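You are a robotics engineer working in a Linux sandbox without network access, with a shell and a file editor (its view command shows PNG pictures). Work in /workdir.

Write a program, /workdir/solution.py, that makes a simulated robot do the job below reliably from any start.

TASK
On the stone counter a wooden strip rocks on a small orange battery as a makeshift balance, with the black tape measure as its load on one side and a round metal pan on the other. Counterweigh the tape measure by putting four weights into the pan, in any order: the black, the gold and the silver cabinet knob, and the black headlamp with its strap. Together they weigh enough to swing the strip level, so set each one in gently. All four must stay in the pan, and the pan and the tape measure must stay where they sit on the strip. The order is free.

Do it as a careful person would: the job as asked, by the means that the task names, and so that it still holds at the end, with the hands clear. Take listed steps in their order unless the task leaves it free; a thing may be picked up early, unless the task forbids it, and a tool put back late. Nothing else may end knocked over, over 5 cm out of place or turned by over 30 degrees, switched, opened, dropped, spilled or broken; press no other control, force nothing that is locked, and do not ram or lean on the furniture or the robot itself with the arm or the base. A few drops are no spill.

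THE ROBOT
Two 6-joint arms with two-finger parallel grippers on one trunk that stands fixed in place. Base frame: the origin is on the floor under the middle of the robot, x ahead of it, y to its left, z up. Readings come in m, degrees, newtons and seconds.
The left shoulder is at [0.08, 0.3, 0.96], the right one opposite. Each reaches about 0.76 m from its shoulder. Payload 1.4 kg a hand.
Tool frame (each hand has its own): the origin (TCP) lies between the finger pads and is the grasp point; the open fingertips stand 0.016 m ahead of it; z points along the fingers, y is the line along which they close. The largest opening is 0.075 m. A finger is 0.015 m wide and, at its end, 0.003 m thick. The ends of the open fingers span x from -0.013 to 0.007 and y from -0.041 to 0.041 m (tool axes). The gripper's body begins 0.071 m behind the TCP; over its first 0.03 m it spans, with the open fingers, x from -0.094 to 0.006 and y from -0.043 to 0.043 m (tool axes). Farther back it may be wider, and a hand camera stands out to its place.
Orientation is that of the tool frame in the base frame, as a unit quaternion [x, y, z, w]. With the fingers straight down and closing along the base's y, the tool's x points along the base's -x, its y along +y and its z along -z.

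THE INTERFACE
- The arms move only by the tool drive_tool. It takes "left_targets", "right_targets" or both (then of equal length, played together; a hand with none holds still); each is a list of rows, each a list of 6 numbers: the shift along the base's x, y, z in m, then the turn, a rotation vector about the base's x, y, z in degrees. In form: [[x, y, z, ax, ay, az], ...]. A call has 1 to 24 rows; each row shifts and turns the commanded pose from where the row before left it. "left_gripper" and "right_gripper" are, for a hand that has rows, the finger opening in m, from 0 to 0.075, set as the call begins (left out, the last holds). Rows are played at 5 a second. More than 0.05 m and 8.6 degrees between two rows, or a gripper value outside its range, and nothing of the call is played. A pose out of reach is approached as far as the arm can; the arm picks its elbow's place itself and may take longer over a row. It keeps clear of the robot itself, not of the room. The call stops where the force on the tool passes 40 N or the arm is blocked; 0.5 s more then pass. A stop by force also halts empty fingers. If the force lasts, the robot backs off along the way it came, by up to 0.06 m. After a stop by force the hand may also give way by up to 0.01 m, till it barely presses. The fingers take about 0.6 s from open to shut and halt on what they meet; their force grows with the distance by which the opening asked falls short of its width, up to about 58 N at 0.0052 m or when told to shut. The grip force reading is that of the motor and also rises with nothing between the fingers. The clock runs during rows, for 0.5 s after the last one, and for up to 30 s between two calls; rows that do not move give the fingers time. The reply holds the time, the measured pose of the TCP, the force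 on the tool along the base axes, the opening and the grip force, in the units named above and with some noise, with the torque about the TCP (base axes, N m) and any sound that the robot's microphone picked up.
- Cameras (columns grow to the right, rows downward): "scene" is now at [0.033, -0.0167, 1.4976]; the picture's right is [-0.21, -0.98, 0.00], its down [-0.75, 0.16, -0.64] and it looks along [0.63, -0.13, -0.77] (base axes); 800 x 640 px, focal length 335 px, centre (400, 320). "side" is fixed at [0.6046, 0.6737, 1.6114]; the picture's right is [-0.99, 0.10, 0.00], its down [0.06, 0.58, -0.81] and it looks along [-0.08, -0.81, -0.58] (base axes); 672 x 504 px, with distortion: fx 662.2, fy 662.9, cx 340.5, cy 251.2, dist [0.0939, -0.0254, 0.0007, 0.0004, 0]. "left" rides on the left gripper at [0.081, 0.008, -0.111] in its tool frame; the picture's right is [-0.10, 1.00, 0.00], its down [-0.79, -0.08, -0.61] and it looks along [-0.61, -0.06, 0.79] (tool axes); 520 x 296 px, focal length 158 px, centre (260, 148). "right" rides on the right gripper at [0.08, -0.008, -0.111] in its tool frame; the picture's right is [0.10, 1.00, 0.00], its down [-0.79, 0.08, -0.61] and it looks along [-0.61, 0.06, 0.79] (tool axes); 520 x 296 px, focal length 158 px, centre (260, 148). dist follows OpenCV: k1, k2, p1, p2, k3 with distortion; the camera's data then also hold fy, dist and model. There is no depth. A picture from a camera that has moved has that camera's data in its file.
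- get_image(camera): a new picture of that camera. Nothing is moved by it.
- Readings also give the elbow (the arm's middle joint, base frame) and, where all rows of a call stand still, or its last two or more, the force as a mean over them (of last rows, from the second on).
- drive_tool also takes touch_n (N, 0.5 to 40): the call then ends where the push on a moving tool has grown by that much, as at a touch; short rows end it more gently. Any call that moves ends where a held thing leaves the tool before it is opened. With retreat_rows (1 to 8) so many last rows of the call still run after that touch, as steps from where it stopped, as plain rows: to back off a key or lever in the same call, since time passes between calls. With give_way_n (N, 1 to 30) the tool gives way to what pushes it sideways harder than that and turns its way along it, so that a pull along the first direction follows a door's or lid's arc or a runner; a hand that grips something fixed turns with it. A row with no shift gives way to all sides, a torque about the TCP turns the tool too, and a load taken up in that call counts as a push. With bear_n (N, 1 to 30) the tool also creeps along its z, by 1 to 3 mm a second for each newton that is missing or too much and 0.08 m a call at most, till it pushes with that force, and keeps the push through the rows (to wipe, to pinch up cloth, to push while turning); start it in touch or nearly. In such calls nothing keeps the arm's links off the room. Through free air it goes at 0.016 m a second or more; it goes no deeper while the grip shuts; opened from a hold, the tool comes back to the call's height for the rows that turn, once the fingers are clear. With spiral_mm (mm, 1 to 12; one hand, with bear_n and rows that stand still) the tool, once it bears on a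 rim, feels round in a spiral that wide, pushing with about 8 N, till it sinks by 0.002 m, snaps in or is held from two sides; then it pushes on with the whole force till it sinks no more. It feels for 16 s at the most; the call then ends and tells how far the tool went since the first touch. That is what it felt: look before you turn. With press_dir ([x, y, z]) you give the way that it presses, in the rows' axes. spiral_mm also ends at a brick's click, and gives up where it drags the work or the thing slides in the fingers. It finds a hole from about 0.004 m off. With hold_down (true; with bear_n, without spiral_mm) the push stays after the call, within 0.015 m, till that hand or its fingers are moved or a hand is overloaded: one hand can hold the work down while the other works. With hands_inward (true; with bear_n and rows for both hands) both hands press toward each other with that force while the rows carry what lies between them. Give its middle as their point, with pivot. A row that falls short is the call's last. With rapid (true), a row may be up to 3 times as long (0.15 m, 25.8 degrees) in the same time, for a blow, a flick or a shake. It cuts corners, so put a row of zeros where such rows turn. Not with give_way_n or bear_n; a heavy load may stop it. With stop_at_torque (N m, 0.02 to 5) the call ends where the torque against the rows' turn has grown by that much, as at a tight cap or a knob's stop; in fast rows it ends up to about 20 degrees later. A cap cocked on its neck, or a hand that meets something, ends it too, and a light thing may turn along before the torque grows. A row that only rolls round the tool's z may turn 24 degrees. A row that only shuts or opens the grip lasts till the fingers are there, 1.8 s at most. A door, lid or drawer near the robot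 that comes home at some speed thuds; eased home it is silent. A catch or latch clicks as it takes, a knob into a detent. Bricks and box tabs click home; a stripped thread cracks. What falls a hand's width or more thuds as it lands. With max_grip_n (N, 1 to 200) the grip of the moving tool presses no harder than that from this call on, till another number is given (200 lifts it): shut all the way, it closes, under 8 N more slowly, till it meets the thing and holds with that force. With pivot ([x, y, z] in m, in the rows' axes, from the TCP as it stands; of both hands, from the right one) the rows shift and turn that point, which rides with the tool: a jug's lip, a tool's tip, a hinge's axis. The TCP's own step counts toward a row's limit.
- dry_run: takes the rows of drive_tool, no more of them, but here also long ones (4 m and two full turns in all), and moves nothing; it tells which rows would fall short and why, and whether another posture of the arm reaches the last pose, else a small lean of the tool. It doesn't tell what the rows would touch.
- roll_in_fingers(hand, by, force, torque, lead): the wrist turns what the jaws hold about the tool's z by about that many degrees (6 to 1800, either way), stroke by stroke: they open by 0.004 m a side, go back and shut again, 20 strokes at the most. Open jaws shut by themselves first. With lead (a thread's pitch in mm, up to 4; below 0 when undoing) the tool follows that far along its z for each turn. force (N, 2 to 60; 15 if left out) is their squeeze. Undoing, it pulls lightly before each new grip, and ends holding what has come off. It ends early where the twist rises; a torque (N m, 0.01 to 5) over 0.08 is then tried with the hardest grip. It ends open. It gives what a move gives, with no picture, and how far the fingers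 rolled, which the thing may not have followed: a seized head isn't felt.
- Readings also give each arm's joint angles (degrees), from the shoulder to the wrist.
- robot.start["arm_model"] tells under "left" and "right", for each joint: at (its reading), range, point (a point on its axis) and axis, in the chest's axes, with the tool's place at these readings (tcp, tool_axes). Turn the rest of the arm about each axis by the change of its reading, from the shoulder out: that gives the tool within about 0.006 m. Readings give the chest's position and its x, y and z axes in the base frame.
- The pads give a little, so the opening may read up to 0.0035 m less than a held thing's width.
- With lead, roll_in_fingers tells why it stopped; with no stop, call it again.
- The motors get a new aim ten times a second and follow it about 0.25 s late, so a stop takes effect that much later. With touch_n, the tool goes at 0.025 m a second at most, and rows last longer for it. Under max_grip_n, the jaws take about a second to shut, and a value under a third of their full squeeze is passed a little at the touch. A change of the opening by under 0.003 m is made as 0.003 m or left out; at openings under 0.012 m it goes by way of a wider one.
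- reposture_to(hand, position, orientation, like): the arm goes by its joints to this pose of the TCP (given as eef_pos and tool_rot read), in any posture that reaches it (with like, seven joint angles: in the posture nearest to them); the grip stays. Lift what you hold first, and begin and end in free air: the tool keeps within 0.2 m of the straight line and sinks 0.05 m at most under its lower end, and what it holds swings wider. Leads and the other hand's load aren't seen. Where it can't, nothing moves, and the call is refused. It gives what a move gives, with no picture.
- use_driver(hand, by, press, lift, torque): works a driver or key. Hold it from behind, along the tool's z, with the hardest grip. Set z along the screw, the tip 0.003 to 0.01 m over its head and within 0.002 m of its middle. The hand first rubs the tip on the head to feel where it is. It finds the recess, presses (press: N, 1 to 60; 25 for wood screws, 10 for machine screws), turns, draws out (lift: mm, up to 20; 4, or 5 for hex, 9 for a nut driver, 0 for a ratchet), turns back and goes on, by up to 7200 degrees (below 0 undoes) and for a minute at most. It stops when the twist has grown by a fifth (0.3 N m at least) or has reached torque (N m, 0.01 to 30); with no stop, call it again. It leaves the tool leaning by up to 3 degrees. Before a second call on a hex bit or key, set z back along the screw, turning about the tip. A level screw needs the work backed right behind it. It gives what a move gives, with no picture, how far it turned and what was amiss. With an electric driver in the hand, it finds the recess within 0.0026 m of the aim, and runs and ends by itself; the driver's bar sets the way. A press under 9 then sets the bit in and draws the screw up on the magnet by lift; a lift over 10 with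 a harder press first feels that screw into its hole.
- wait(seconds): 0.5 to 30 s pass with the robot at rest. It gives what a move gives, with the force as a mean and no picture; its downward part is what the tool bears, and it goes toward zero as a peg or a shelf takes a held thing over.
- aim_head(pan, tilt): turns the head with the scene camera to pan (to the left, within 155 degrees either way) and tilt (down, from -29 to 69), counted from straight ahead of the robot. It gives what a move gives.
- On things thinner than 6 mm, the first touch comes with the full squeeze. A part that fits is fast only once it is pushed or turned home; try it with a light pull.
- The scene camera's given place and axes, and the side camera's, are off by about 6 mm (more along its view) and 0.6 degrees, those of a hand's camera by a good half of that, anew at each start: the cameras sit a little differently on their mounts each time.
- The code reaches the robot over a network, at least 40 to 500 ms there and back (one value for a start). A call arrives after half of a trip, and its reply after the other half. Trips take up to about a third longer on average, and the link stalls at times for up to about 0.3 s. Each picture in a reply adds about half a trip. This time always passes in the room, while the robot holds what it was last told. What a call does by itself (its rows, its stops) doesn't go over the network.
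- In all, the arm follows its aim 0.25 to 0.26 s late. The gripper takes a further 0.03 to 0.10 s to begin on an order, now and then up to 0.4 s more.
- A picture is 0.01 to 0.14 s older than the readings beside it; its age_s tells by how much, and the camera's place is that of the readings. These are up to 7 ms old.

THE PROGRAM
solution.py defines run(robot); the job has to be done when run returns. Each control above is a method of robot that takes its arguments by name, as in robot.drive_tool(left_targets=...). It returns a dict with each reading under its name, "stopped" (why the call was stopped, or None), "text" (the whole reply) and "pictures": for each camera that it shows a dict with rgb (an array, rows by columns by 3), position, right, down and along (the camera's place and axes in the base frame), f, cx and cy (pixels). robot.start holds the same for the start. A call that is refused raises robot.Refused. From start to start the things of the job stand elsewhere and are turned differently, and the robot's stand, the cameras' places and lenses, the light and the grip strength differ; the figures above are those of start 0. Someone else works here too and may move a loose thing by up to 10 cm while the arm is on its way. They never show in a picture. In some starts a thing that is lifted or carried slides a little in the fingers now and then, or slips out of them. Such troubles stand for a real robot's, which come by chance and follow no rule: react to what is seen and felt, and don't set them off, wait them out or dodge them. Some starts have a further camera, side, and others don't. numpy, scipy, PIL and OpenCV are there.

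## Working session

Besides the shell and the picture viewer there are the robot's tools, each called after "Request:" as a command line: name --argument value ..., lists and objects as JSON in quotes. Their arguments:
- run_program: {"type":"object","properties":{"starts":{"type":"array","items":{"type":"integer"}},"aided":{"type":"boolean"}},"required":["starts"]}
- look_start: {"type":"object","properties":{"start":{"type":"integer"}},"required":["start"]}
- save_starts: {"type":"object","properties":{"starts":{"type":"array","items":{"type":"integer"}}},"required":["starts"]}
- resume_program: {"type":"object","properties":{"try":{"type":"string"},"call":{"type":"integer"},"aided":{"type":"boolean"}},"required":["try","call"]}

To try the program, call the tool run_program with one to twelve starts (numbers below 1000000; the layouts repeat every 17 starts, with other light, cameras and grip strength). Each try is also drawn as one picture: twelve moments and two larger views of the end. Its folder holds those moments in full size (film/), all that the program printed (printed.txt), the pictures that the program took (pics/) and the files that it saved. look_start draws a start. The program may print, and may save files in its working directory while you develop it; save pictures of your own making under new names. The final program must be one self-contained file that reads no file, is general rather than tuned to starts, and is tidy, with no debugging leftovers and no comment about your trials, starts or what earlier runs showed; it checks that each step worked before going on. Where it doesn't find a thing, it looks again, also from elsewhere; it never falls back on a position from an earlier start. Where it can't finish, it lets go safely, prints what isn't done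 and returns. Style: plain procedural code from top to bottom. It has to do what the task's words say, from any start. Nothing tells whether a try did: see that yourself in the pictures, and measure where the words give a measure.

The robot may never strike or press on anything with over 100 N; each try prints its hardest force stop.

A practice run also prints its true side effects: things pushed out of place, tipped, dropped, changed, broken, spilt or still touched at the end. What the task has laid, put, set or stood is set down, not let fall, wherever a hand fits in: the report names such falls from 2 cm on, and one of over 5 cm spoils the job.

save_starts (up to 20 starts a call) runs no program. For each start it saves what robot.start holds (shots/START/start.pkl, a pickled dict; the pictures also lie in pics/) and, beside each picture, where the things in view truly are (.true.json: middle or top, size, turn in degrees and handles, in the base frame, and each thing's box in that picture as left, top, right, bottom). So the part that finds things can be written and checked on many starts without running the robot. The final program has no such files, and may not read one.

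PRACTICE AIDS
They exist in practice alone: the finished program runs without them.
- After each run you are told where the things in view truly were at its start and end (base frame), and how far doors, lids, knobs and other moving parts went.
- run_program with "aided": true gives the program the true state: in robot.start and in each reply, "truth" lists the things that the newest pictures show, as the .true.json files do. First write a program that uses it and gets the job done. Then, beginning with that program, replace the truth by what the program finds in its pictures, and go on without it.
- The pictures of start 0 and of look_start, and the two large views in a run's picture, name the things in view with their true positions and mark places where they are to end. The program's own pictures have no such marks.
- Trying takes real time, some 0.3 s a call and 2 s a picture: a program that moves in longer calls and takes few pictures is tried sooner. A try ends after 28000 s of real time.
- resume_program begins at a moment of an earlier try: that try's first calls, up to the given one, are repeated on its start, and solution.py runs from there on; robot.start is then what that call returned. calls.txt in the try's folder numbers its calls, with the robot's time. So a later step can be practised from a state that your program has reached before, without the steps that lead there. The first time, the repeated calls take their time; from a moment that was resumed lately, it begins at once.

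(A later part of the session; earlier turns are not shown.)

View /workdir/v/a.png

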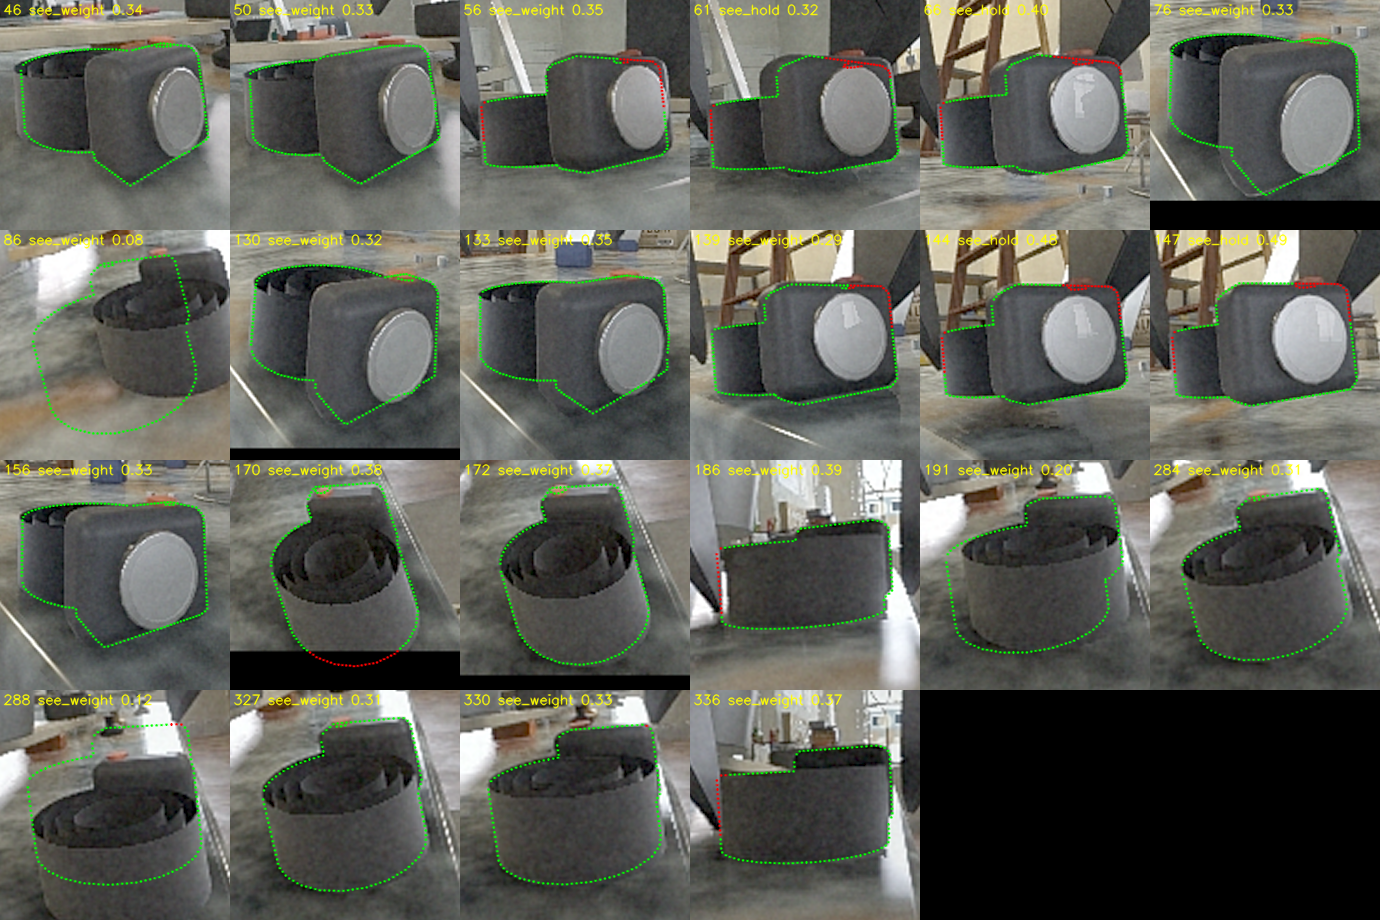

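```bash
cd /workdir; cat dev/build.sh; wc -l src/*.py dev/hooks.py; cat src/a_head.py src/b_vision.py
```

```text
#!/bin/bash
cd /workdir; cat src/[a-y]_*.py "$@" > solution.py; python3 -m py_compile solution.py && wc -l solution.py
  130 src/a_head.py
  208 src/b_vision.py
  166 src/c_arm.py
   87 src/d_scene.py
  116 src/e_plan.py
  209 src/f_act.py
   84 src/g_job.py
   37 dev/hooks.py
 1037 total
"""Counterweigh the tape measure: set the headlamp and three cabinet knobs into the pan.

The head camera's picture of the stone counter serves as a map.  A hand camera finds its own
place on that map by the stone's pattern, and things are measured by fitting their outlines to
the pictures.  Poses are 4 x 4 matrices in the map's frame, lengths are in m, angles in degrees.
"""
import cv2
import numpy as np
from numpy.linalg import inv, norm
from scipy.spatial import ConvexHull
from scipy.spatial.transform import Rotation

TOP = 0.915                      # height of the counter
SIDE = {'left': 1, 'right': -1}

READINGS = {}                    # the robot's newest reply
HANDS = {}                       # per hand: camera mount, error of its readings, joint lag, load
SCENE = {}                       # map, counter's edge, balance, pan and weights


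class Trouble(Exception):
    """A step did not work."""


# ---------------------------------------------------------------- geometry

def rotation(vector):
    return cv2.Rodrigues(np.asarray(vector, float))[0]


def turn(degrees, axis='z'):
    return rotation(np.radians(degrees) * np.eye(3)['xyz'.index(axis)])


def frame(place=(0, 0, 0), axes=np.eye(3)):
    pose = np.eye(4)
    pose[:3, :3], pose[:3, 3] = axes, place
    return pose


def apply(pose, points):
    return np.asarray(points, float) @ pose[:3, :3].T + pose[:3, 3]


def nudge(pose, twist):
    return frame(pose[:3, 3] + twist[:3], rotation(twist[3:]) @ pose[:3, :3])


def gap(goal, pose):
    """The twist (shift, rotation vector in radians) that takes pose to goal."""
    return np.r_[goal[:3, 3] - pose[:3, 3], Rotation.from_matrix(goal[:3, :3] @ pose[:3, :3].T).as_rotvec()]


def raised(pose, height):
    return frame((0, 0, height)) @ pose


def yaw_of(pose):
    return np.degrees(np.arctan2(-pose[0, 1], pose[1, 1]))


def wrap(degrees):
    return (degrees + 180) % 360 - 180


def grid(*axes):
    return np.stack(np.meshgrid(*axes, indexing='ij'), -1).reshape(-1, len(axes))


def lathe(*profile, at=(0, 0, 0), sides=24):
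    a = np.arange(sides) * 2 * np.pi / sides
    return np.vstack([np.c_[r * np.cos(a), r * np.sin(a), 0 * a + z] for r, z in profile]) + at


def block(low, high, bevel=0.0):
    low, high, corners = np.array(low), np.array(high), grid(*[(-1, 1)] * 3)
    return np.vstack([(low + high) / 2 + corners * ((high - low) / 2 - bevel * (1 - e)) for e in np.eye(3)])


def shape(parts, rings=()):
    """A body made of convex parts; rings are further lines that show on its surface."""
    return dict(parts=parts, rings=list(rings), points=np.vstack(parts),
                planes=[np.unique(ConvexHull(p).equations.round(5), axis=0) for p in parts])


def outside(points, body):
    """Per point in the body's frame, a lower bound on its distance from the body; below zero inside."""
    return np.min([(points @ planes[:, :3].T + planes[:, 3]).max(1) for planes in body['planes']], 0)


def distance(points, body, pose):
    local = apply(inv(pose), points)
    rough = norm(local, axis=1).min() - norm(body['points'], axis=1).max()
    return rough if rough > .04 else outside(local, body).min()


KNOB = shape([lathe((.0133, 0), (.0157, .003), (.0157, .007), (.006, .0127)),
              lathe((.006, .0117), (.006, .0214)), lathe((.006, .0214), (.0086, .026))],
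             [lathe((.0157, .0062)), lathe((.0138, .0085)), lathe((.0086, .026))])
COIL = np.array([-.013, .001, .0256])       # top of the headlamp's rolled strap; its lens faces +x
HEADLAMP = shape([lathe((.030, -COIL[2]), (.030, 0), at=COIL),
                  block((.0173, -.021, 0), (.036, .021, .0347), .0028),
                  lathe((.011, .034), (.011, .041), sides=12)[:, ::-1] + (0, 0, .0173)],
                 [lathe((.0045, 0), at=(.027, .011, .036), sides=12), lathe((.030, 0), at=COIL),
                  lathe((.0115, .041))[:, ::-1] + (0, 0, .0173)])
FLOOR, RIM = .005, .0455
PAN = shape([lathe((.0505, 0), (.0575, RIM), sides=48)], [lathe((.0575, RIM), sides=48)])
ON_STRIP = frame((0, .181, .012))           # the pan's seat; the strip runs along its own y
STRIP = shape([block((-.025, -.25, 0), (.025, .25, .012)), block((-.04, -.197, .012), (.04, -.121, .052), .006)])
BALANCE = shape(STRIP['parts'] + [apply(ON_STRIP, PAN['points'])], [apply(ON_STRIP, PAN['rings'][0])])
TIPPED = 4.1                                # slope of the strip while the tape's end is down


def strip_pose(foot, slope):
    """The strip, rocked on the edge of the battery that stands at foot."""
    return foot @ frame((0, -.013, .017), turn(slope, 'x')) @ frame((0, .013, 0))


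# One finger in the tool frame, with y counted outward from its pad, and the gripper's body.
FINGER_BACK = np.array([(5.5, 2.7, 12.6), (5.5, 7.2, -12.1), (5.8, 11.1, -22.3), (5.4, 22.4, -47.9)]) / 1e3
FINGER_FRONT = np.array([(-.6, 0, 14.5), (-5.5, 0, 14.8), (-18.7, 0, .4), (-27.5, .6, -10)]) / 1e3
FINGER = np.vstack([FINGER_BACK, FINGER_FRONT, [(.0055, 0, .0126), (-.0055, .0027, .0148)],
                    grid((.006, -.07), (0, .024), (-.06, -.071))])
PALM = block((-.094, -.045, -.17), (.008, .045, -.071))


def fingers(width, points=FINGER):
    return [(points + (0, width / 2, 0)) * (1, side, 1) for side in (1, -1)]


# ---------------------------------------------------------------- pictures

def camera(picture):
    axes = Rotation.from_matrix(np.array([picture[k] for k in ('right', 'down', 'along')]).T).as_matrix()
    lens = np.array([[picture['f'], 0, picture['cx'] - .5], [0, picture['f'], picture['cy'] - .5], [0, 0, 1]])
    return dict(pose=frame(picture['position'], axes), lens=lens, rgb=picture['rgb'], edges={},
                hidden=np.zeros(picture['rgb'].shape[:2], bool))


def project(cam, points):
    q = (points - cam['pose'][:3, 3]) @ (cam['pose'][:3, :3] @ cam['lens'].T)
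    return q[..., :2] / np.maximum(q[..., 2:], 1e-3)


def homography(cam):
    """From (x, y) on the counter to pixels."""
    return cam['lens'] @ inv(cam['pose'])[:3] @ np.array([[1, 0, 0], [0, 1, 0], [0, 0, TOP], [0, 0, 1]])


def cover(cam, solids, grow=2):
    """The pixels that convex solids take up."""
    mask = np.zeros(cam['rgb'].shape[:2], np.uint8)
    for points in solids:
        points = points[apply(inv(cam['pose']), points)[:, 2] > .005]
        if len(points) > 2:
            cv2.fillConvexPoly(mask, cv2.convexHull(project(cam, points).clip(-3e3, 3e3).round().astype(np.int32)), 1)
    return cv2.dilate(mask, np.ones((2 * grow + 1,) * 2, np.uint8)) > 0


def sample(image, pixels, beyond=0):
    return cv2.remap(image, pixels.astype(np.float32), None, cv2.INTER_LINEAR, borderValue=beyond)


def warp(image, to_image, size, fine=3):
    scale = np.array([[1, 0, (1 - fine) / 2], [0, 1, (1 - fine) / 2], [0, 0, fine]]) / fine
    big = cv2.warpPerspective(image, to_image @ scale, (size[1] * fine, size[0] * fine),
                              flags=cv2.INTER_LINEAR | cv2.WARP_INVERSE_MAP, borderMode=cv2.BORDER_REPLICATE)
    return cv2.resize(big, size[::-1], interpolation=cv2.INTER_AREA)


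def pattern(image, mask):
    """The stone's pattern within the mask, freed of light and shade."""
    mask = mask.astype(np.float32)

    def blur(values, sigma):
        return cv2.GaussianBlur(values * mask, (0, 0), sigma) / (cv2.GaussianBlur(mask, (0, 0), sigma) + 1e-4)
    detail = blur(image, .7) - blur(image, 6)
    return detail / np.sqrt(blur(detail ** 2, 12) + 2e-4) * mask


def match_stone(cam, solids, reach):
    """Patches of the map found again in a hand picture: counter points, pixels, weight matrices."""
    head, size = SCENE['map'], cam['rgb'].shape[:2]
    grey, head_grey = (np.log(c['rgb'].mean(2, dtype=np.float32) + 12) for c in (cam, head))
    rays = grid(np.arange(size[0]), np.arange(size[1]), [1])[:, [1, 0, 2]] @ inv(homography(cam)).T
    spots = np.c_[rays[:, :2] / np.maximum(rays[:, 2:], 1e-6), np.full(len(rays), TOP)].reshape(*size, 3)
    x, y, _ = np.moveaxis(apply(inv(SCENE['foot']), spots), -1, 0)
    to_map = homography(head) @ inv(homography(cam))
    bare = (x > SCENE['edge'] + .008) & (x < .4) & (y > -.33) & (y < .7) & ~cam['hidden'] & ~cover(cam, solids)
    both = bare & (warp(SCENE['covered'], to_map, size, 1) < .1)
    expected = pattern(warp(head_grey, to_map, size), both)
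    if reach > 10:
        seen, (w, h) = pattern(grey, ~cam['hidden']), (24, 12)
    else:
        seen, (w, h) = pattern(warp(warp(grey, inv(to_map), head_grey.shape, 2), to_map, size, 1), bare), (14, 8)
    seen = np.pad(seen, reach)
    found = []
    for v, u in grid(np.arange(h, size[0] - h, 6), np.arange(w, size[1] - w, 12)):
        patch = np.s_[v - h:v + h + 1, u - w:u + w + 1]
        if not both[v, u] or both[patch].mean() < .6:
            continue
        s = cv2.matchTemplate(seen[v - h:v + h + 2 * reach + 1, u - w:u + w + 2 * reach + 1],
                              expected[patch], cv2.TM_CCOEFF_NORMED)
        _, peak, _, (i, j) = cv2.minMaxLoc(s)
        if peak < .45 or not (0 < i < 2 * reach and 0 < j < 2 * reach):
            continue
        s = s[j - 1:j + 2, i - 1:i + 2]
        skew = (s[0, 2] + s[2, 0] - s[0, 0] - s[2, 2]) / 4
        bend = np.array([[3 * peak - s[1].sum(), skew], [skew, 3 * peak - s[:, 1].sum()]])
        sharpness, axes = np.linalg.eigh(bend)
        if sharpness[0] > 1e-4:
            fine = np.linalg.solve(bend, [s[1, 2] - s[1, 0], s[2, 1] - s[0, 1]]).clip(-2, 2) / 2
            found.append((spots[v, u], fine + (u + i - reach, v + j - reach),
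                          (axes * np.sqrt(np.minimum(sharpness / (1.05 - peak), .6))).T))
    return [np.array(column) for column in zip(*found)]


def locate(cam, solids, doubt, first_reach):
    """A hand camera's pose on the map, and the number of patches that agree with it."""
    guess, twist, prior = cam['pose'], np.zeros(6), 1 / (doubt * np.repeat([1, 5], 3)) ** 2

    def misfit(twist):
        return np.einsum('nij,nj->ni', weights, project(dict(cam, pose=nudge(guess, twist)), spots) - pixels)
    for reach in (first_reach, 8, 4, 3):
        matches = match_stone(dict(cam, pose=nudge(guess, twist)), solids, reach)
        if not matches:
            return guess, 0
        spots, pixels, weights = matches
        for scale in np.repeat((12, 6, 3, 1.5, .8) if reach > 10 else (2, 1, .5, .5), 2):
            error = misfit(twist)
            rates = np.stack([misfit(twist + d) - error for d in np.eye(6) * 1e-5], -1) / 1e-5
            trust = 1 / (1 + (error ** 2).sum(1) / scale ** 2) ** 2
            twist = twist - np.linalg.solve(np.einsum('n,nia,nib->ab', trust, rates, rates) + np.diag(prior),
                                            np.einsum('n,nia,ni->a', trust, rates, error) + prior * twist)
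    return nudge(guess, twist), (norm(misfit(twist), axis=1) < .6).sum()


def trace(cam, line, most=150):
    """Evenly spaced points along a polyline, and its normals in the picture."""
    steps = np.diff(project(cam, line), axis=0)
    lengths = norm(steps, axis=1) + 1e-9
    ends = np.r_[0, np.cumsum(lengths)]
    at = np.linspace(0, ends[-1], int(np.clip(ends[-1] / 2, 4, most)) + 2)[1:-1]
    i = np.searchsorted(ends, at) - 1
    return (line[i] + (line[i + 1] - line[i]) * ((at - ends[i]) / lengths[i])[:, None],
            steps[i, ::-1] * (1, -1) / lengths[i, None])


def outline(cam, body, pose):
    """Points on the body's silhouette and rings, and their normals in the picture."""
    loops = []
    for part in body['parts']:
        part = apply(pose, part)
        loops.append(part[cv2.convexHull(project(cam, part).astype(np.float32), returnPoints=False).ravel()])
    hulls = [project(cam, loop).astype(np.float32) for loop in loops]
    traces = []
    for k, loop in enumerate(loops + [apply(pose, ring) for ring in body['rings']]):
        points, normals = trace(cam, np.vstack([loop, loop[:1]]))
        depth = np.array([[cv2.pointPolygonTest(hull, pixel, True) for hull in hulls]
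                          for pixel in project(cam, points).tolist()])
        if k < len(loops):
            keep = (np.delete(depth, k, 1) < -.1).all(1)
        else:
            nearer = apply(inv(pose), points + .02 * (cam['pose'][:3, 3] - points))
            keep = (depth.max(1) > 1) & (outside(nearer, body) > 0)
        traces.append((points[keep], normals[keep]))
    return [np.vstack(column) for column in zip(*traces)]


def edge_strength(cam, pixels, normals, blur):
    """Per pixel, from -1 to 1, how clearly the picture has an edge across the normal."""
    if blur not in cam['edges']:
        image = cv2.resize(cam['rgb'].astype(np.float32), None, fx=2, fy=2, interpolation=cv2.INTER_CUBIC)
        image = cv2.GaussianBlur(image, (0, 0), 2 * blur)
        grey = image.mean(2, keepdims=True)
        image = np.dstack([grey, 1.2 * (image - grey)])
        du, dv = cv2.Sobel(image, -1, 1, 0) / 4, cv2.Sobel(image, -1, 0, 1) / 4
        gain = (blur + .7) / (cv2.GaussianBlur(grey, (0, 0), 12) / 2 + 40)
        cam['edges'][blur] = np.dstack([(a * b).sum(2) * gain ** 2 for a, b in ((du, du), (du, dv), (dv, dv))])
    uu, uv, vv = np.moveaxis(sample(cam['edges'][blur], pixels * 2 + .5), -1, 0)
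    a, b = normals.T.astype(np.float32)
    across = (uu * a * a + 2 * uv * a * b + vv * b * b).clip(0)
    across, along = np.sqrt(across), np.sqrt((uu + vv - across).clip(0))
    return (across - along) / (across + along + .15)


def in_sight(cam, pixels):
    return sample(cam['hidden'].view(np.uint8), pixels, 1) == 0


def settle(views, pose, spread, blurs, pull):
    """Move a pose, within the spread of each twist component, till the views' lines lie on edges."""
    axes = np.diag(spread)[np.array(spread) > 0]
    lines = []
    for cam, points, normals in views:
        pixels = project(cam, points)
        keep = in_sight(cam, pixels[None])[0]
        if keep.any():
            rates = [project(cam, points + .1 * (a[:3] + np.cross(a[3:], points - pose[:3, 3]))) - pixels for a in axes]
            lines.append((cam, pixels[keep], 10 * np.array(rates)[:, keep].reshape(len(axes), -1), normals[keep]))
    if not lines:
        return pose, 0.0
    random, mean, cov = np.random.default_rng(0), np.zeros(len(axes)), np.eye(len(axes))
    for blur in blurs:
        tries = np.vstack([mean, random.multivariate_normal(mean, cov, 600)])
        strength = np.hstack([edge_strength(cam, pixels + (tries @ rates).reshape(len(tries), -1, 2), normals, blur)
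                              for cam, pixels, rates, normals in lines])
        score = strength.sum(1) / (strength.shape[1] + 8)
        order = np.argsort(pull * (tries ** 2).sum(1) - score)
        mean, best = tries[order[:10]].mean(0), tries[order[:24]]
        cov = 1.6 * (best - mean).T @ (best - mean) / len(best) + 1e-5 * np.eye(len(axes))
    return nudge(pose, mean @ axes), score[order[0]]


def fit(cams, body, pose, spread):
    """The pose nearby at which the body's outline suits the pictures best, and its score."""
    spread = np.array(spread, float)
    pose, _ = settle([(c, *outline(c, body, pose)) for c in cams], pose, spread, (2, 2, 1, 1, .5, .5, .5), .004)
    return settle([(c, *outline(c, body, pose)) for c in cams], pose, .3 * spread, (1, .5, .5, .5, .5), .001)


def scan(cams, body, poses, cell, pitch, blur):
    """Slide the body over a square round each pose; the best (score, pose) of each, best first."""
    steps = np.arange(pitch - cell, cell, 2 * pitch) / 2
    shifts, found = grid(steps, steps, [0]), []
    for pose in poses:
        total, count = np.zeros(len(shifts)), 20
        for cam in cams:
            points, normals = outline(cam, body, pose)
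            if len(points):
                pixels = project(cam, points + shifts[:, None])
                keep = in_sight(cam, pixels)
                total, count = total + (edge_strength(cam, pixels, normals, blur) * keep).sum(1), count + keep.sum(1)
        score = total / count
        found.append((score.max(), frame(shifts[score.argmax()]) @ pose))
    return sorted(found, key=lambda f: -f[0])
```

```bash
cd /workdir; cat src/c_arm.py src/d_scene.py
```

```text
# ---------------------------------------------------------------- arms

PLAY = np.radians([.12, .75, .38, .35, .14, .15])   # how far each joint trails its command

# A hand strays from its readings by offsets of the map, of the tool and of the six joints.
OFFSET_DOUBT = np.repeat([.012, .012, .003, .01, .02, .02], 3)
OFFSET_DRIFT = np.repeat([.001, .002, .0005, .002, .001, .001], 3)


def tool(place, heading, tilt):
    """A hand pose: the fingers close level and lean from straight down toward the heading."""
    return frame(place, turn(heading) @ turn(180 - tilt, 'y'))


def tilt_of(pose):
    return np.degrees(np.arccos(-pose[2, 2]))


def bearing(hand, place):
    """The heading from the arm's first axis to a place."""
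    return np.degrees(np.arctan2(place[1] - .3 * SIDE[hand], place[0] - .06))


def reading(hand):
    return frame(READINGS[hand + '_eef_pos'], Rotation.from_quat(READINGS[hand + '_tool_rot']).as_matrix())


def width(hand):
    return READINGS[hand + '_gripper_width']


def joints(hand, pose):
    """For a pose as read: the six joint angles in radians, and the tool's twist per joint."""
    x, _, z, place = pose[:3].T
    base, up, wrist = np.array([.06, .3 * SIDE[hand], .96]), np.array([0, 0, 1]), place - .044 * x - .1662 * z
    yaw = np.arctan2(wrist[1] - base[1], wrist[0] - base[0])
    out, across, _ = turn(np.degrees(yaw)).T
    pitch = np.arctan2(-z[2], z @ out)
    normal = np.sin(pitch) * out + np.cos(pitch) * up
    shoulder, upper, lower = base + .02 * out, .264, .2522
    arm = wrist - .074 * (np.cos(pitch) * out - np.sin(pitch) * up) - shoulder
    bend = np.arccos(np.clip((arm @ arm - upper ** 2 - lower ** 2) / (2 * upper * lower), -1, 1))
    lift = np.arctan2(arm[2], arm @ out) + np.arctan2(lower * np.sin(bend), upper + lower * np.cos(bend))
    elbow = shoulder + upper * (np.cos(lift) * out + np.sin(lift) * up)
    angles = yaw, -lift, bend, pitch + lift - bend, np.arcsin(z @ across), np.arctan2(pose[:3, 1] @ normal, -x @ normal)
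    axes = np.array([up, across, across, across, normal, z])
    levers = place - np.array([base, shoulder, elbow, shoulder + arm, wrist, wrist])
    return np.array(angles), np.hstack([np.cross(axes, levers), axes]).T


def stray(hand, pose):
    """The tool's twist per offset, at a pose as read."""
    rates = np.hstack([np.eye(6), np.zeros((6, 6)), joints(hand, pose)[1]])
    rates[:3, 3:6] = np.cross(pose[:3, 3] - (.6, 0, .95), np.eye(3))
    rates[:3, 6:9] = rates[3:, 9:12] = pose[:3, :3]
    return rates


def on_map(hand, pose):
    return nudge(pose, stray(hand, pose) @ HANDS[hand]['offsets'])


def as_read(hand, pose):
    rough = nudge(pose, -stray(hand, pose) @ HANDS[hand]['offsets'])
    return nudge(pose, -stray(hand, rough) @ HANDS[hand]['offsets'])


def where(hand):
    return on_map(hand, reading(hand))


def learn_offsets(hand, seen):
    """One Kalman step on a hand's offsets, from its pose as seen."""
    state, now = HANDS[hand], reading(hand)
    way, rates = gap(now, state['last_seen']), stray(hand, now)
    cov = state['cov'] + np.diag(OFFSET_DRIFT ** 2) * (.3 + norm(way[:3]) / .2 + norm(way[3:]))
    gain = cov @ rates.T @ inv(rates @ cov @ rates.T + np.diag(np.repeat([.0004, .0012], 3) ** 2))
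    state.update(offsets=state['offsets'] + gain @ (gap(seen, now) - rates @ state['offsets']),
                 cov=cov - gain @ rates @ cov, last_seen=now)


def ease(hand, pose):
    """How far the arm is from full stretch and from the wrist's limits at a pose, in degrees of elbow bend."""
    _, _, bend, pitch, yaw, roll = np.degrees(joints(hand, as_read(hand, pose))[0])
    return min(bend, 2 * (102 - pitch), 2 * (74 + pitch), 2 * (80 - abs(yaw)), 2 * (116 - abs(roll)))


def drive(robot, hand, rows, **options):
    state = HANDS[hand]
    for first in range(0, len(rows), 24):
        READINGS.update(robot.drive_tool(**{hand + '_targets': rows[first:first + 24]}, **options))
        if READINGS['stopped']:
            state['lag'] = np.zeros(6)
            raise Trouble(f"the {hand} hand was stopped: {READINGS['stopped']}")
        if state['load'] and width(hand) < state['step']['shut'] - .008:
            raise Trouble(f"the {state['load']['name']} slipped out")


def move(robot, hand, goal, pace=.03):
    """One straight move that also takes up the play of the joints that reverse."""
    state, now, goal = HANDS[hand], reading(hand), as_read(hand, goal)
    end, twists = joints(hand, goal)
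    way = end - joints(hand, now)[0]
    slack = np.clip(PLAY * np.sign(way) - state['lag'], -10 * abs(way), 10 * abs(way))
    aim = gap(nudge(goal, twists @ slack), now) * np.repeat([1, 180 / np.pi], 3)
    count = int(max(norm(aim[:3]) / pace, norm(aim[3:]) / 6)) + 1
    drive(robot, hand, [(aim / count).tolist()] * count)
    moved = joints(hand, reading(hand))[0] - end + way
    state['lag'] = np.where(abs(moved) > .35 * PLAY, np.sign(moved) * PLAY,
                            np.clip(state['lag'] + way + slack - moved, -PLAY, PLAY))


def swung(hand, pose, height):
    """The pose that the shoulder joint alone makes of a pose, to bring the hand to that height."""
    read = as_read(hand, pose)
    shoulder = frame((.06, .3 * SIDE[hand], .96), turn(np.degrees(joints(hand, read)[0][0]))) @ frame((.02, 0, 0))
    out, _, up = apply(inv(shoulder), read[:3, 3])
    angle = np.arctan2(up, out) - np.arcsin(min(1, (up + height - pose[2, 3]) / np.hypot(out, up)))
    return on_map(hand, shoulder @ frame(axes=turn(np.degrees(angle), 'y')) @ inv(shoulder) @ read)


def lifted(hand, pose, height):
    """The pose at another height: straight above where the arm can make that, else swung up."""
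    above = raised(pose, height - pose[2, 3])
    return above if ease(hand, above) > 35 else swung(hand, pose, height)


def align(robot, hand, goal, height, within=.0012):
    """Bring the hand to where a dip of the shoulder from about that height ends at the goal."""
    for _ in range(9):
        now = where(hand)
        miss = gap(goal, swung(hand, now, goal[2, 3]))
        if norm(miss[:2]) < within and norm(miss[3:]) < .03:
            return
        move(robot, hand, swung(hand, goal, np.clip(now[2, 3], height - .003, height + .003)), .01)
    if norm(gap(goal, swung(hand, where(hand), goal[2, 3]))[:2]) > .004:
        raise Trouble(f'the {hand} hand does not settle')


def dip(robot, hand, height):
    """Lower the hand by the shoulder alone, so that no joint reverses, till it arrives or rests."""
    stalls, before = 0, np.inf
    for _ in range(10):
        rest = where(hand)[2, 3] - height
        stalls = stalls + 1 if before - rest < .0006 else 0
        if rest < .0012 or (stalls and rest < .0035) or (stalls > 1 and rest < .007):
            return
        if stalls > 1:
            break
        move(robot, hand, swung(hand, where(hand), height + max(0, .45 * rest - .002)), .008)
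        before = rest
    raise Trouble(f'the {hand} hand does not come down')


def rise(robot, hand, height):
    for _ in range(5):
        if where(hand)[2, 3] > height - .007:
            return
        move(robot, hand, swung(hand, where(hand), height), .012)
    raise Trouble(f'the {hand} hand does not come up')


def set_fingers(robot, hand, opening):
    drive(robot, hand, [[0.0] * 6] * 3, **{hand + '_gripper': float(np.clip(opening, 0, .075))}, max_grip_n=25)


# ---------------------------------------------------------------- looking

def solids_of(body, pose):
    return [apply(pose, part) for part in body['parts']]


def standing(but=None):
    """(body, pose) of everything known on the counter."""
    return ([(STRIP, SCENE['strip']), (PAN, SCENE['pan'])]
            + [(w['body'], w['pose']) for w in SCENE['weights'] if w['state'] in ('counter', 'pan') and w is not but])


def snap(robot, name):
    return camera(robot.get_image(camera=name)['pictures'][name])


def calibrate(hand, cams):
    """Find where the camera truly sits on the hand from the open fingers' edges."""
    mount = HANDS[hand]['mount']
    cams = [dict(cam, pose=mount) for cam in cams]
    lines = fingers(width(hand), FINGER_BACK) + fingers(width(hand), FINGER_FRONT)
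    seen, score = settle([(cam, *trace(cam, line)) for cam in cams for line in lines], mount,
                         (.003, .002, .004, .005, .005, .005), (2, 2, 1, 1) + (.5,) * 6, .002)
    if score > .3:
        HANDS[hand].update(mount=mount @ inv(seen) @ mount, calibrated=True)


def look(robot, hand, doubt=.005):
    """Take a hand picture, and renew that hand's offsets from the stone's pattern."""
    state, cam = HANDS[hand], snap(robot, hand)
    cam['pose'] = where(hand) @ state['mount']
    cam['fingers'] = cover(dict(cam, pose=state['mount']), fingers(width(hand)) + [PALM])
    cam['hidden'] = cam['fingers'].copy()
    if state['load']:
        cam['hidden'] |= cover(dict(cam, pose=state['mount']), solids_of(state['load']['body'], state['hold']))
    for reach in (22, 45) if doubt > .005 else (22,):
        pose, cam['agree'] = locate(cam, [s for thing in standing() for s in solids_of(*thing)], doubt, reach)
        if cam['agree'] >= 45:
            learn_offsets(hand, pose @ inv(state['mount']))
            return dict(cam, pose=where(hand) @ state['mount'], located=True)
    return dict(cam, located=False)


def map_counter(robot):
    """Find the balance and the counter's front edge with the head camera."""
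    for pan, tilt in ((0, 32), (-15, 42), (15, 42)):
        READINGS.update(robot.aim_head(pan=pan, tilt=tilt))
        head = snap(robot, 'scene')
        places = grid(np.arange(.5, .9, .12), np.arange(-.3, .31, .12), np.arange(-15, 16, 5))
        found = scan([head], BALANCE, [strip_pose(frame((x, y, TOP), turn(a)), TIPPED) for x, y, a in places],
                     .12, .005, 1.5)
        strip, score = fit([head], BALANCE, found[0][1], (.006, .004, .008, 0, 0, .03))
        foot = strip @ inv(strip_pose(np.eye(4), TIPPED))
        head['pose'], foot = (raised(pose, TOP - foot[2, 3]) for pose in (head['pose'], foot))
        offsets = np.arange(-.08, -.35, -.002)
        points, normals = trace(head, apply(foot, [(0, -.3, -.03), (0, .5, -.03)]))
        line = edge_strength(head, project(head, points + offsets[:, None, None] * foot[:3, 0]), normals, 1).mean(1)
        if score > .28 and line.max() > .2:
            first = np.argmax(line > .75 * line.max())
            strip = strip_pose(foot, TIPPED)
            SCENE.update(map=head, foot=foot, slope=TIPPED, strip=strip, pan=strip @ ON_STRIP,
                         weights=[], mistaken=[],
                         edge=offsets[first + line[first:first + 5].argmax()],
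                         covered=cover(head, solids_of(BALANCE, strip), 1).astype(np.float32))
            return
    raise Trouble('the balance was not found')


def search(cams, body, others, count):
    """The best places on the counter for a body, clear of the others: (score, pose), best first."""
    cell, pitch, blur, yaws = (.07, .005, 1.5, np.arange(0, 360, 20)) if body is HEADLAMP else (.03, .0025, 1, [0])
    places = grid(np.arange(SCENE['edge'] + .01 + cell / 2, .12, cell), np.arange(-.33, .42, cell), yaws)
    core, found = np.array([(0, 0, .004), (0, 0, .02)]), []
    for _, pose in scan(cams, body, [SCENE['foot'] @ frame((x, y, 0), turn(a)) for x, y, a in places], cell, pitch, blur):
        if all(distance(apply(pose, core), *thing) > .012 for thing in others):
            found.append(fit(cams, body, pose, (.003, .003, 0, 0, 0, .15 * (body is HEADLAMP)))[::-1])
            if len(found) == 6 + 3 * count:
                break
    best = []
    found = [(score - .05 * sum(norm(pose[:3, 3] - place) < .012 for place in SCENE['mistaken']), pose)
             for score, pose in found]
    for score, pose in sorted(found, key=lambda f: -f[0]):
        if all(norm(gap(pose, other)[:2]) > .028 for _, other in best):
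            best.append((score, pose))
    return best[:count]
```

```bash
cd /workdir; cat src/e_plan.py src/f_act.py
```

```text
# ---------------------------------------------------------------- planning

# Grips: the TCP's place on the weight, and the fingers' width when open and when shut on it.
BY_FLANGE = dict(at=(-.0045, 0, .0285), opening=.04, shut=.017)
BY_CASE = dict(at=(.019, 0, .03), opening=.066, shut=.045)      # from behind: the fingers clear the pan's rim
BY_STRAP = dict(at=COIL * (1, 1, .9), opening=.075, shut=.063)  # from either end, to turn the headlamp


def dense(line):
    return np.vstack([np.linspace(a, b, int(norm(b - a) / .006) + 2) for a, b in zip(line, line[1:])])


FINGER_EDGES = np.vstack([dense(FINGER_BACK), dense(FINGER_BACK * (1, 0, 1)), dense(FINGER_FRONT)])
ACROSS = np.linspace(-1, 1, 7)
PALM_AND_CAMERA = np.vstack([grid([.01], .045 * ACROSS, .049 * ACROSS - .12),
                             grid(.051 * ACROSS - .043, .045 * ACROSS, [-.07]),
                             grid(.04 * ACROSS + .062, .022 * ACROSS[::2], (-.1, -.134))])


def hand_points(opening):
    return np.vstack(fingers(opening, FINGER_EDGES) + [PALM_AND_CAMERA])


def room(points, things):
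    """How far the points keep from the things, and from the counter, whose height is known better."""
    x, _, z = apply(inv(SCENE['foot']), points).T
    return min([np.maximum(z + .004, SCENE['edge'] - x).min()] + [distance(points, *thing) for thing in things])


def effort(hand, place, heading, tilt, points, things):
    """The cost of a hand pose; it grows with tilt, with stretch and with nearness to things."""
    offset = abs(wrap(heading - bearing(hand, place)))
    if offset > 85:
        return np.inf
    pose = tool(place, heading, tilt)
    bend = ease(hand, pose)
    spare = room(apply(pose, points), things) if bend > 24 else 0
    if spare < .004:
        return np.inf
    return (1.2e6 * max(0, .015 - spare) ** 2 + .003 * offset ** 2 + max(.3 * tilt, tilt - 38)
            + max(0, 48 - bend) ** 2 / 8)


def pan_tilt(weight):
    """The least tilt at which the left hand reaches into the pan with this weight."""
    heading = bearing('left', SCENE['pan'][:3, 3])
    place = SCENE['pan'][:3, 3] + turn(heading) @ ((.019, 0, .038) if weight['body'] is HEADLAMP else (0, 0, .06))
    return next((tilt for tilt in range(44, 68) if ease('left', tool(place, heading, tilt)) > 76 - .8 * tilt), 68)


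def plan_for(weight, away_from=None):
    """The first step of the cheapest way into the pan, or else out of another weight's way.

    Only the left hand reaches the pan, so the way may lead over spots on the counter.  A state of
    the weight is a spot and one of 36 yaws; a step takes it with some hand, tilt and twist of grip.
    """
    lamp, others = weight['body'] is HEADLAMP, standing(weight)
    centre = frame(COIL * (lamp, lamp, 0))
    yaws = yaw_of(weight['pose']) + np.arange(0, 360, 10)
    spots = np.vstack([(weight['pose'] @ centre)[:3, 3],
                       apply(SCENE['foot'], grid(SCENE['edge'] + np.array([.042, .062]), np.arange(-.2, .37, .05), [0]))])
    poses = [[frame(spot, turn(yaw)) @ inv(centre) for yaw in yaws] for spot in spots]
    bulk = np.vstack([weight['body']['points'] + (0, 0, height) for height in (0, .02)])
    spare = np.array([[min(distance(apply(pose, bulk), *thing) for thing in others) for pose in row] for row in poses])
    inland = (inv(SCENE['foot']) @ np.array(poses))[..., 0, 3] - SCENE['edge']
    lying = np.where((spare > .014) & (inland > .033), 40 * norm(spots - spots[0], axis=1, keepdims=True)
                     + 600 * (.04 - spare).clip(0) + 700 * (.06 - inland).clip(0), np.inf)

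    def steps(hands, tilts, grip, twists):
        points, found, costs = hand_points(grip['opening']), [], []
        for hand in hands:
            for tilt in tilts:
                table = [[effort(hand, apply(pose, grip['at']), yaw, tilt, points, others)
                          for pose, yaw in zip(row, yaws)] for row in poses]
                for k in twists if lamp else range(36):
                    goal = tool(apply(poses[0][k], grip['at']), yaws[k], tilt)
                    found.append(dict(grip, hand=hand, weight=weight, grip=inv(weight['pose']) @ goal, spot=None))
                    costs.append(np.roll(table, -k, 1))
        return found, np.array(costs)

    least = pan_tilt(weight)
    last, last_cost = steps(['left'], range(least, min(least + 10, 70), 3), BY_CASE if lamp else BY_FLANGE, [0])
    if away_from is None and last_cost[:, 0, 0].min() < 65:
        return last[last_cost[:, 0, 0].argmin()]
    relay, relay_cost = steps(SIDE, range(30 if lamp else 45, 66, 5), BY_STRAP if lamp else BY_FLANGE, np.r_[-3:4, 15:22])
    if away_from is None:
        to_go = last_cost.min(0)
    else:
        to_go = 800 * (.2 - norm(spots - away_from['pose'][:3, 3], axis=1, keepdims=True)).clip(0) + np.zeros(36)
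        to_go[0] = np.inf
    direct = to_go[0, 0]
    for _ in range(4):
        put = relay_cost + lying + to_go
        total = 30 + relay_cost + put.min((1, 2), keepdims=True)
        to_go = np.minimum(to_go, total.min(0))
    if to_go[0, 0] == np.inf:
        return None
    if to_go[0, 0] == direct:
        return last[last_cost[:, 0, 0].argmin()]
    best = total[:, 0, 0].argmin()
    spot, yaw = divmod(put[best].argmin(), 36)
    return dict(relay[best], spot=poses[spot][yaw])


def plan():
    """The next step: the headlamp goes into the pan first, then the knobs from left to right."""
    first, *rest = sorted((w for w in SCENE['weights'] if w['state'] == 'counter'),
                          key=lambda w: (w['body'] is not HEADLAMP, -w['pose'][1, 3]))
    step = plan_for(first)
    for weight in sorted(rest, key=lambda w: norm(gap(w['pose'], first['pose'])[:2])):
        step = step or plan_for(weight, None if first['body'] is KNOB else first)
    if not step:
        raise Trouble(f"there is no room to take the {first['name']}")
    return step


# ---------------------------------------------------------------- getting about

def carried(hand):
    """Points on the hand and on its load, in the tool frame."""
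    state, points = HANDS[hand], hand_points(width(hand))
    return np.vstack([points, apply(state['hold'], state['load']['body']['points'])]) if state['load'] else points


def travel(robot, hand, goal):
    """Go to the goal on the lowest way that keeps clear of everything known."""
    now, points, things = where(hand), carried(hand), standing()
    needed = min([.017] + [room(apply(pose, points), things) - .003 for pose in (now, goal)])
    ways = [[now, goal]] + [[now, lifted(hand, now, level), lifted(hand, goal, level), goal]
                            for level in max(now[2, 3], goal[2, 3]) + np.arange(0, .16, .015)]
    for way in ways:
        if all(room(apply(nudge(a, gap(b, a) * part), points), things) > needed
               for a, b in zip(way, way[1:]) for part in np.linspace(0, 1, int(norm(gap(b, a)[:3]) / .012) + 2)):
            for pose in way[1:]:
                for slip in (.004, .014):
                    if norm(gap(pose, where(hand))[:3]) > slip or norm(gap(pose, where(hand))[3:]) > .07:
                        move(robot, hand, pose, .022 if HANDS[hand]['load'] else .04)
                if norm(gap(pose, where(hand))[:3]) > .02:
                    raise Trouble(f'the {hand} hand does not get there')
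            return
    raise Trouble(f'the {hand} hand finds no clear way')


def clear_above(hand, pose, points, spare=.018):
    """The pose, lifted till the points keep clear of everything known."""
    while room(apply(pose, points), standing()) < spare:
        pose = swung(hand, pose, pose[2, 3] + .004)
    return pose


def park(robot, hand):
    goal = on_map(hand, tool((.29, .48 * SIDE[hand], .99), 38 * SIDE[hand], 10))
    if norm(gap(goal, where(hand))[:3]) > .05:
        if SCENE:
            travel(robot, hand, goal)
        else:
            move(robot, hand, goal, .045)


# ---------------------------------------------------------------- measuring

def look_round(robot, hand):
    """A look after a longer way; where the stone's pattern is not recognised, again from higher up."""
    for _ in range(3):
        cam = look(robot, hand, .01)
        if cam['located']:
            return cam
        rise(robot, hand, where(hand)[2, 3] + .025)
    raise Trouble(f'the {hand} hand does not find its place over the counter')


def see_pan(cams):
    """Renew the pan's pose and the strip's slope from a picture; what lies in the pan moves along."""
    seat, found = inv(SCENE['strip']) @ SCENE['pan'], []
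    for slope in (TIPPED, 0, -TIPPED):
        strip = strip_pose(SCENE['foot'], slope)
        pan, score = fit(cams, PAN, strip @ seat, (.004, .003, .002, 0, 0, 0))
        found.append((score - 8 * norm(gap(pan, strip @ seat)[:3]), slope, strip, pan))
    score, slope, strip, pan = max(found, key=lambda f: f[0])
    if score > .15:
        for weight in SCENE['weights']:
            if weight['state'] == 'pan':
                weight['pose'] = pan @ inv(SCENE['pan']) @ weight['pose']
        SCENE.update(slope=slope, strip=strip, pan=pan)
    return score > .15


def see_weight(cam, weight):
    """Renew the pose of a weight on the counter from a close picture, if the camera knows its place."""
    if not cam['located']:
        return
    pose, score = fit([cam], weight['body'], weight['pose'], (.005, .005, 0, 0, 0, .1 * (weight['body'] is HEADLAMP)))
    if score < (.19 if weight['body'] is KNOB else .23):
        SCENE['mistaken'].append(weight['pose'][:3, 3])
        raise Trouble(f"the {weight['name']} is not seen where it was")
    weight['pose'] = pose


def see_hold(cam, hand):
    """Renew the pose of the load in the fingers."""
    state = HANDS[hand]
    level = tool((0, 0, 0), 0, tilt_of(inv(state['hold'])))
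    pose, score = fit([dict(cam, pose=level @ state['mount'], hidden=cam['fingers'])], state['load']['body'],
                      level @ state['hold'], (.002, .001, .003, .03, .08, .03))
    if score > .2:
        state['hold'] = inv(level) @ pose


# ---------------------------------------------------------------- handling

def take(robot, step):
    """Pick the step's weight up from the counter."""
    hand, weight, state = step['hand'], step['weight'], HANDS[step['hand']]
    low = (weight['pose'] @ step['grip'])[2, 3]
    set_fingers(robot, hand, step['opening'])
    travel(robot, hand, swung(hand, weight['pose'] @ step['grip'], low + .055))
    see_weight(look_round(robot, hand), weight)
    for _ in range(3):
        move(robot, hand, swung(hand, weight['pose'] @ step['grip'], low + .036), .012)
        see_weight(look(robot, hand), weight)
        goal = weight['pose'] @ step['grip']
        if room(apply(goal, carried(hand)), standing(weight)) < .002:
            raise Trouble(f"there is no room round the {weight['name']}")
        align(robot, hand, goal, low + .034, .0015)
        dip(robot, hand, low)
        see_weight(look(robot, hand), weight)
        ahead, aside, up = turn(-yaw_of(goal)) @ gap(weight['pose'] @ step['grip'], where(hand))[:3]
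        note('miss', np.round([ahead * 1e3, aside * 1e3, up * 1e3], 1))
        if abs(ahead) < .0045 and abs(aside) < .006 and abs(up) < .006:
            break
        rise(robot, hand, low + .036)
    else:
        raise Trouble(f"the hand does not settle round the {weight['name']}")
    set_fingers(robot, hand, 0)
    note('width', round(width(hand), 4))
    if abs(width(hand) - step['shut']) > .006:
        set_fingers(robot, hand, step['opening'])
        raise Trouble(f"the grip missed the {weight['name']}")
    state.update(load=weight, step=step,
                 hold=inv(where(hand)) @ frame(turn(yaw_of(goal)) @ (0, -aside, 0)) @ weight['pose'])
    weight['state'] = 'held'
    rise(robot, hand, low + .022)
    see_hold(look(robot, hand), hand)


def holding(hand, step, spot, height):
    """The hand pose that holds the load that high over a spot, as nearly upright as the arm can."""
    hold, planned = HANDS[hand]['hold'], spot @ step['grip']
    for part in (1, .5, 0):
        pose = nudge(planned, part * gap(spot @ inv(hold), planned))
        if ease(hand, pose) > min(26, ease(hand, planned) - 3):
            break
    points = apply(inv(spot) @ pose @ hold, step['weight']['body']['points'])
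    shift = (inv(spot) @ pose @ hold)[:3, 3] * (1, 1, 0) + (0, 0, points[:, 2].min() - height)
    return frame(-spot[:3, :3] @ shift) @ pose


def let_go(robot, hand, lying):
    state = HANDS[hand]
    state['load'].update(state=lying, pose=where(hand) @ state['hold'])
    state['load'] = None
    set_fingers(robot, hand, width(hand) + (.009 if lying == 'pan' else .02))


def upright(pose, base):
    """The pose, set flat on the plane of the base."""
    local = inv(base) @ pose
    return base @ frame(local[:3, 3] * (1, 1, 0), turn(yaw_of(local)))


def put_on_counter(robot, step):
    hand, weight = step['hand'], step['weight']
    goal = holding(hand, step, step['spot'], .002)
    travel(robot, hand, swung(hand, goal, goal[2, 3] + .026))
    see_hold(look_round(robot, hand), hand)
    goal = holding(hand, step, step['spot'], .002)
    align(robot, hand, goal, goal[2, 3] + .018, .003)
    dip(robot, hand, goal[2, 3])
    let_go(robot, hand, 'counter')
    weight['pose'] = upright(weight['pose'], SCENE['foot'])
    rise(robot, hand, goal[2, 3] + .04)
    see_weight(look(robot, hand), weight)


def seat_for(step):
    """The headlamp's seat is the pan's floor; the knobs stand on its strap, the far two first."""
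    pan, inside = SCENE['pan'], [w for w in SCENE['weights'] if w['state'] == 'pan']
    heading = bearing('left', pan[:3, 3]) - yaw_of(pan) - yaw_of(step['grip'])
    if step['weight']['body'] is HEADLAMP:
        return pan @ frame((0, 0, FLOOR), turn(heading))
    lamp = next(inv(pan) @ w['pose'] for w in inside if w['body'] is HEADLAMP)
    knobs = [(inv(pan) @ w['pose'])[:3, 3] for w in inside if w['body'] is KNOB]
    near = np.arange(-.004, .0041, .001)
    shifts = grid(near, near, [0])
    seats = COIL + ((.0105, .021, 0), (.0105, -.021, 0), (-.019, 0, 0))[len(knobs)] + shifts
    places = apply(lamp, seats)
    spare = np.min([.029 - norm(seats - COIL, axis=1), .0016 - seats[:, 0], .036 - norm(places[:, :2], axis=1)]
                   + [norm((places - knob)[:, :2], axis=1) - .0314 for knob in knobs], 0)
    return pan @ frame(places[np.argmax(spare - .5 * norm(shifts, axis=1))], turn(heading))


def put_in_pan(robot, step):
    hand, weight = 'left', step['weight']
    seat, from_left = seat_for(step), (inv(SCENE['foot']) @ where(hand))[1, 3] > ON_STRIP[1, 3]
    gate = frame(apply(SCENE['foot'], (-.097, ON_STRIP[1, 3] + (.085 if from_left else -.085), 0)), turn(yaw_of(seat)))
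    travel(robot, hand, clear_above(hand, holding(hand, step, gate, .016), carried(hand)))
    see_hold(look(robot, hand, .008), hand)
    travel(robot, hand, clear_above(hand, holding(hand, step, seat, .003), carried(hand), .014))
    cam = look_round(robot, hand)
    see_hold(cam, hand)
    if not see_pan([cam]):
        raise Trouble('the pan is not seen')
    goal = holding(hand, step, seat_for(step), .003)
    hover = clear_above(hand, goal, carried(hand), .012)
    align(robot, hand, goal, hover[2, 3] - .002)
    dip(robot, hand, goal[2, 3])
    note('release', inv(seat_for(step)) @ where(hand) @ HANDS[hand]['hold'])
    seat = seat_for(step)
    let_go(robot, hand, 'pan')
    weight['pose'] = upright(weight['pose'], seat)
    rise(robot, hand, hover[2, 3] + .01)
    cam = look(robot, hand)
    see_pan([cam])
```

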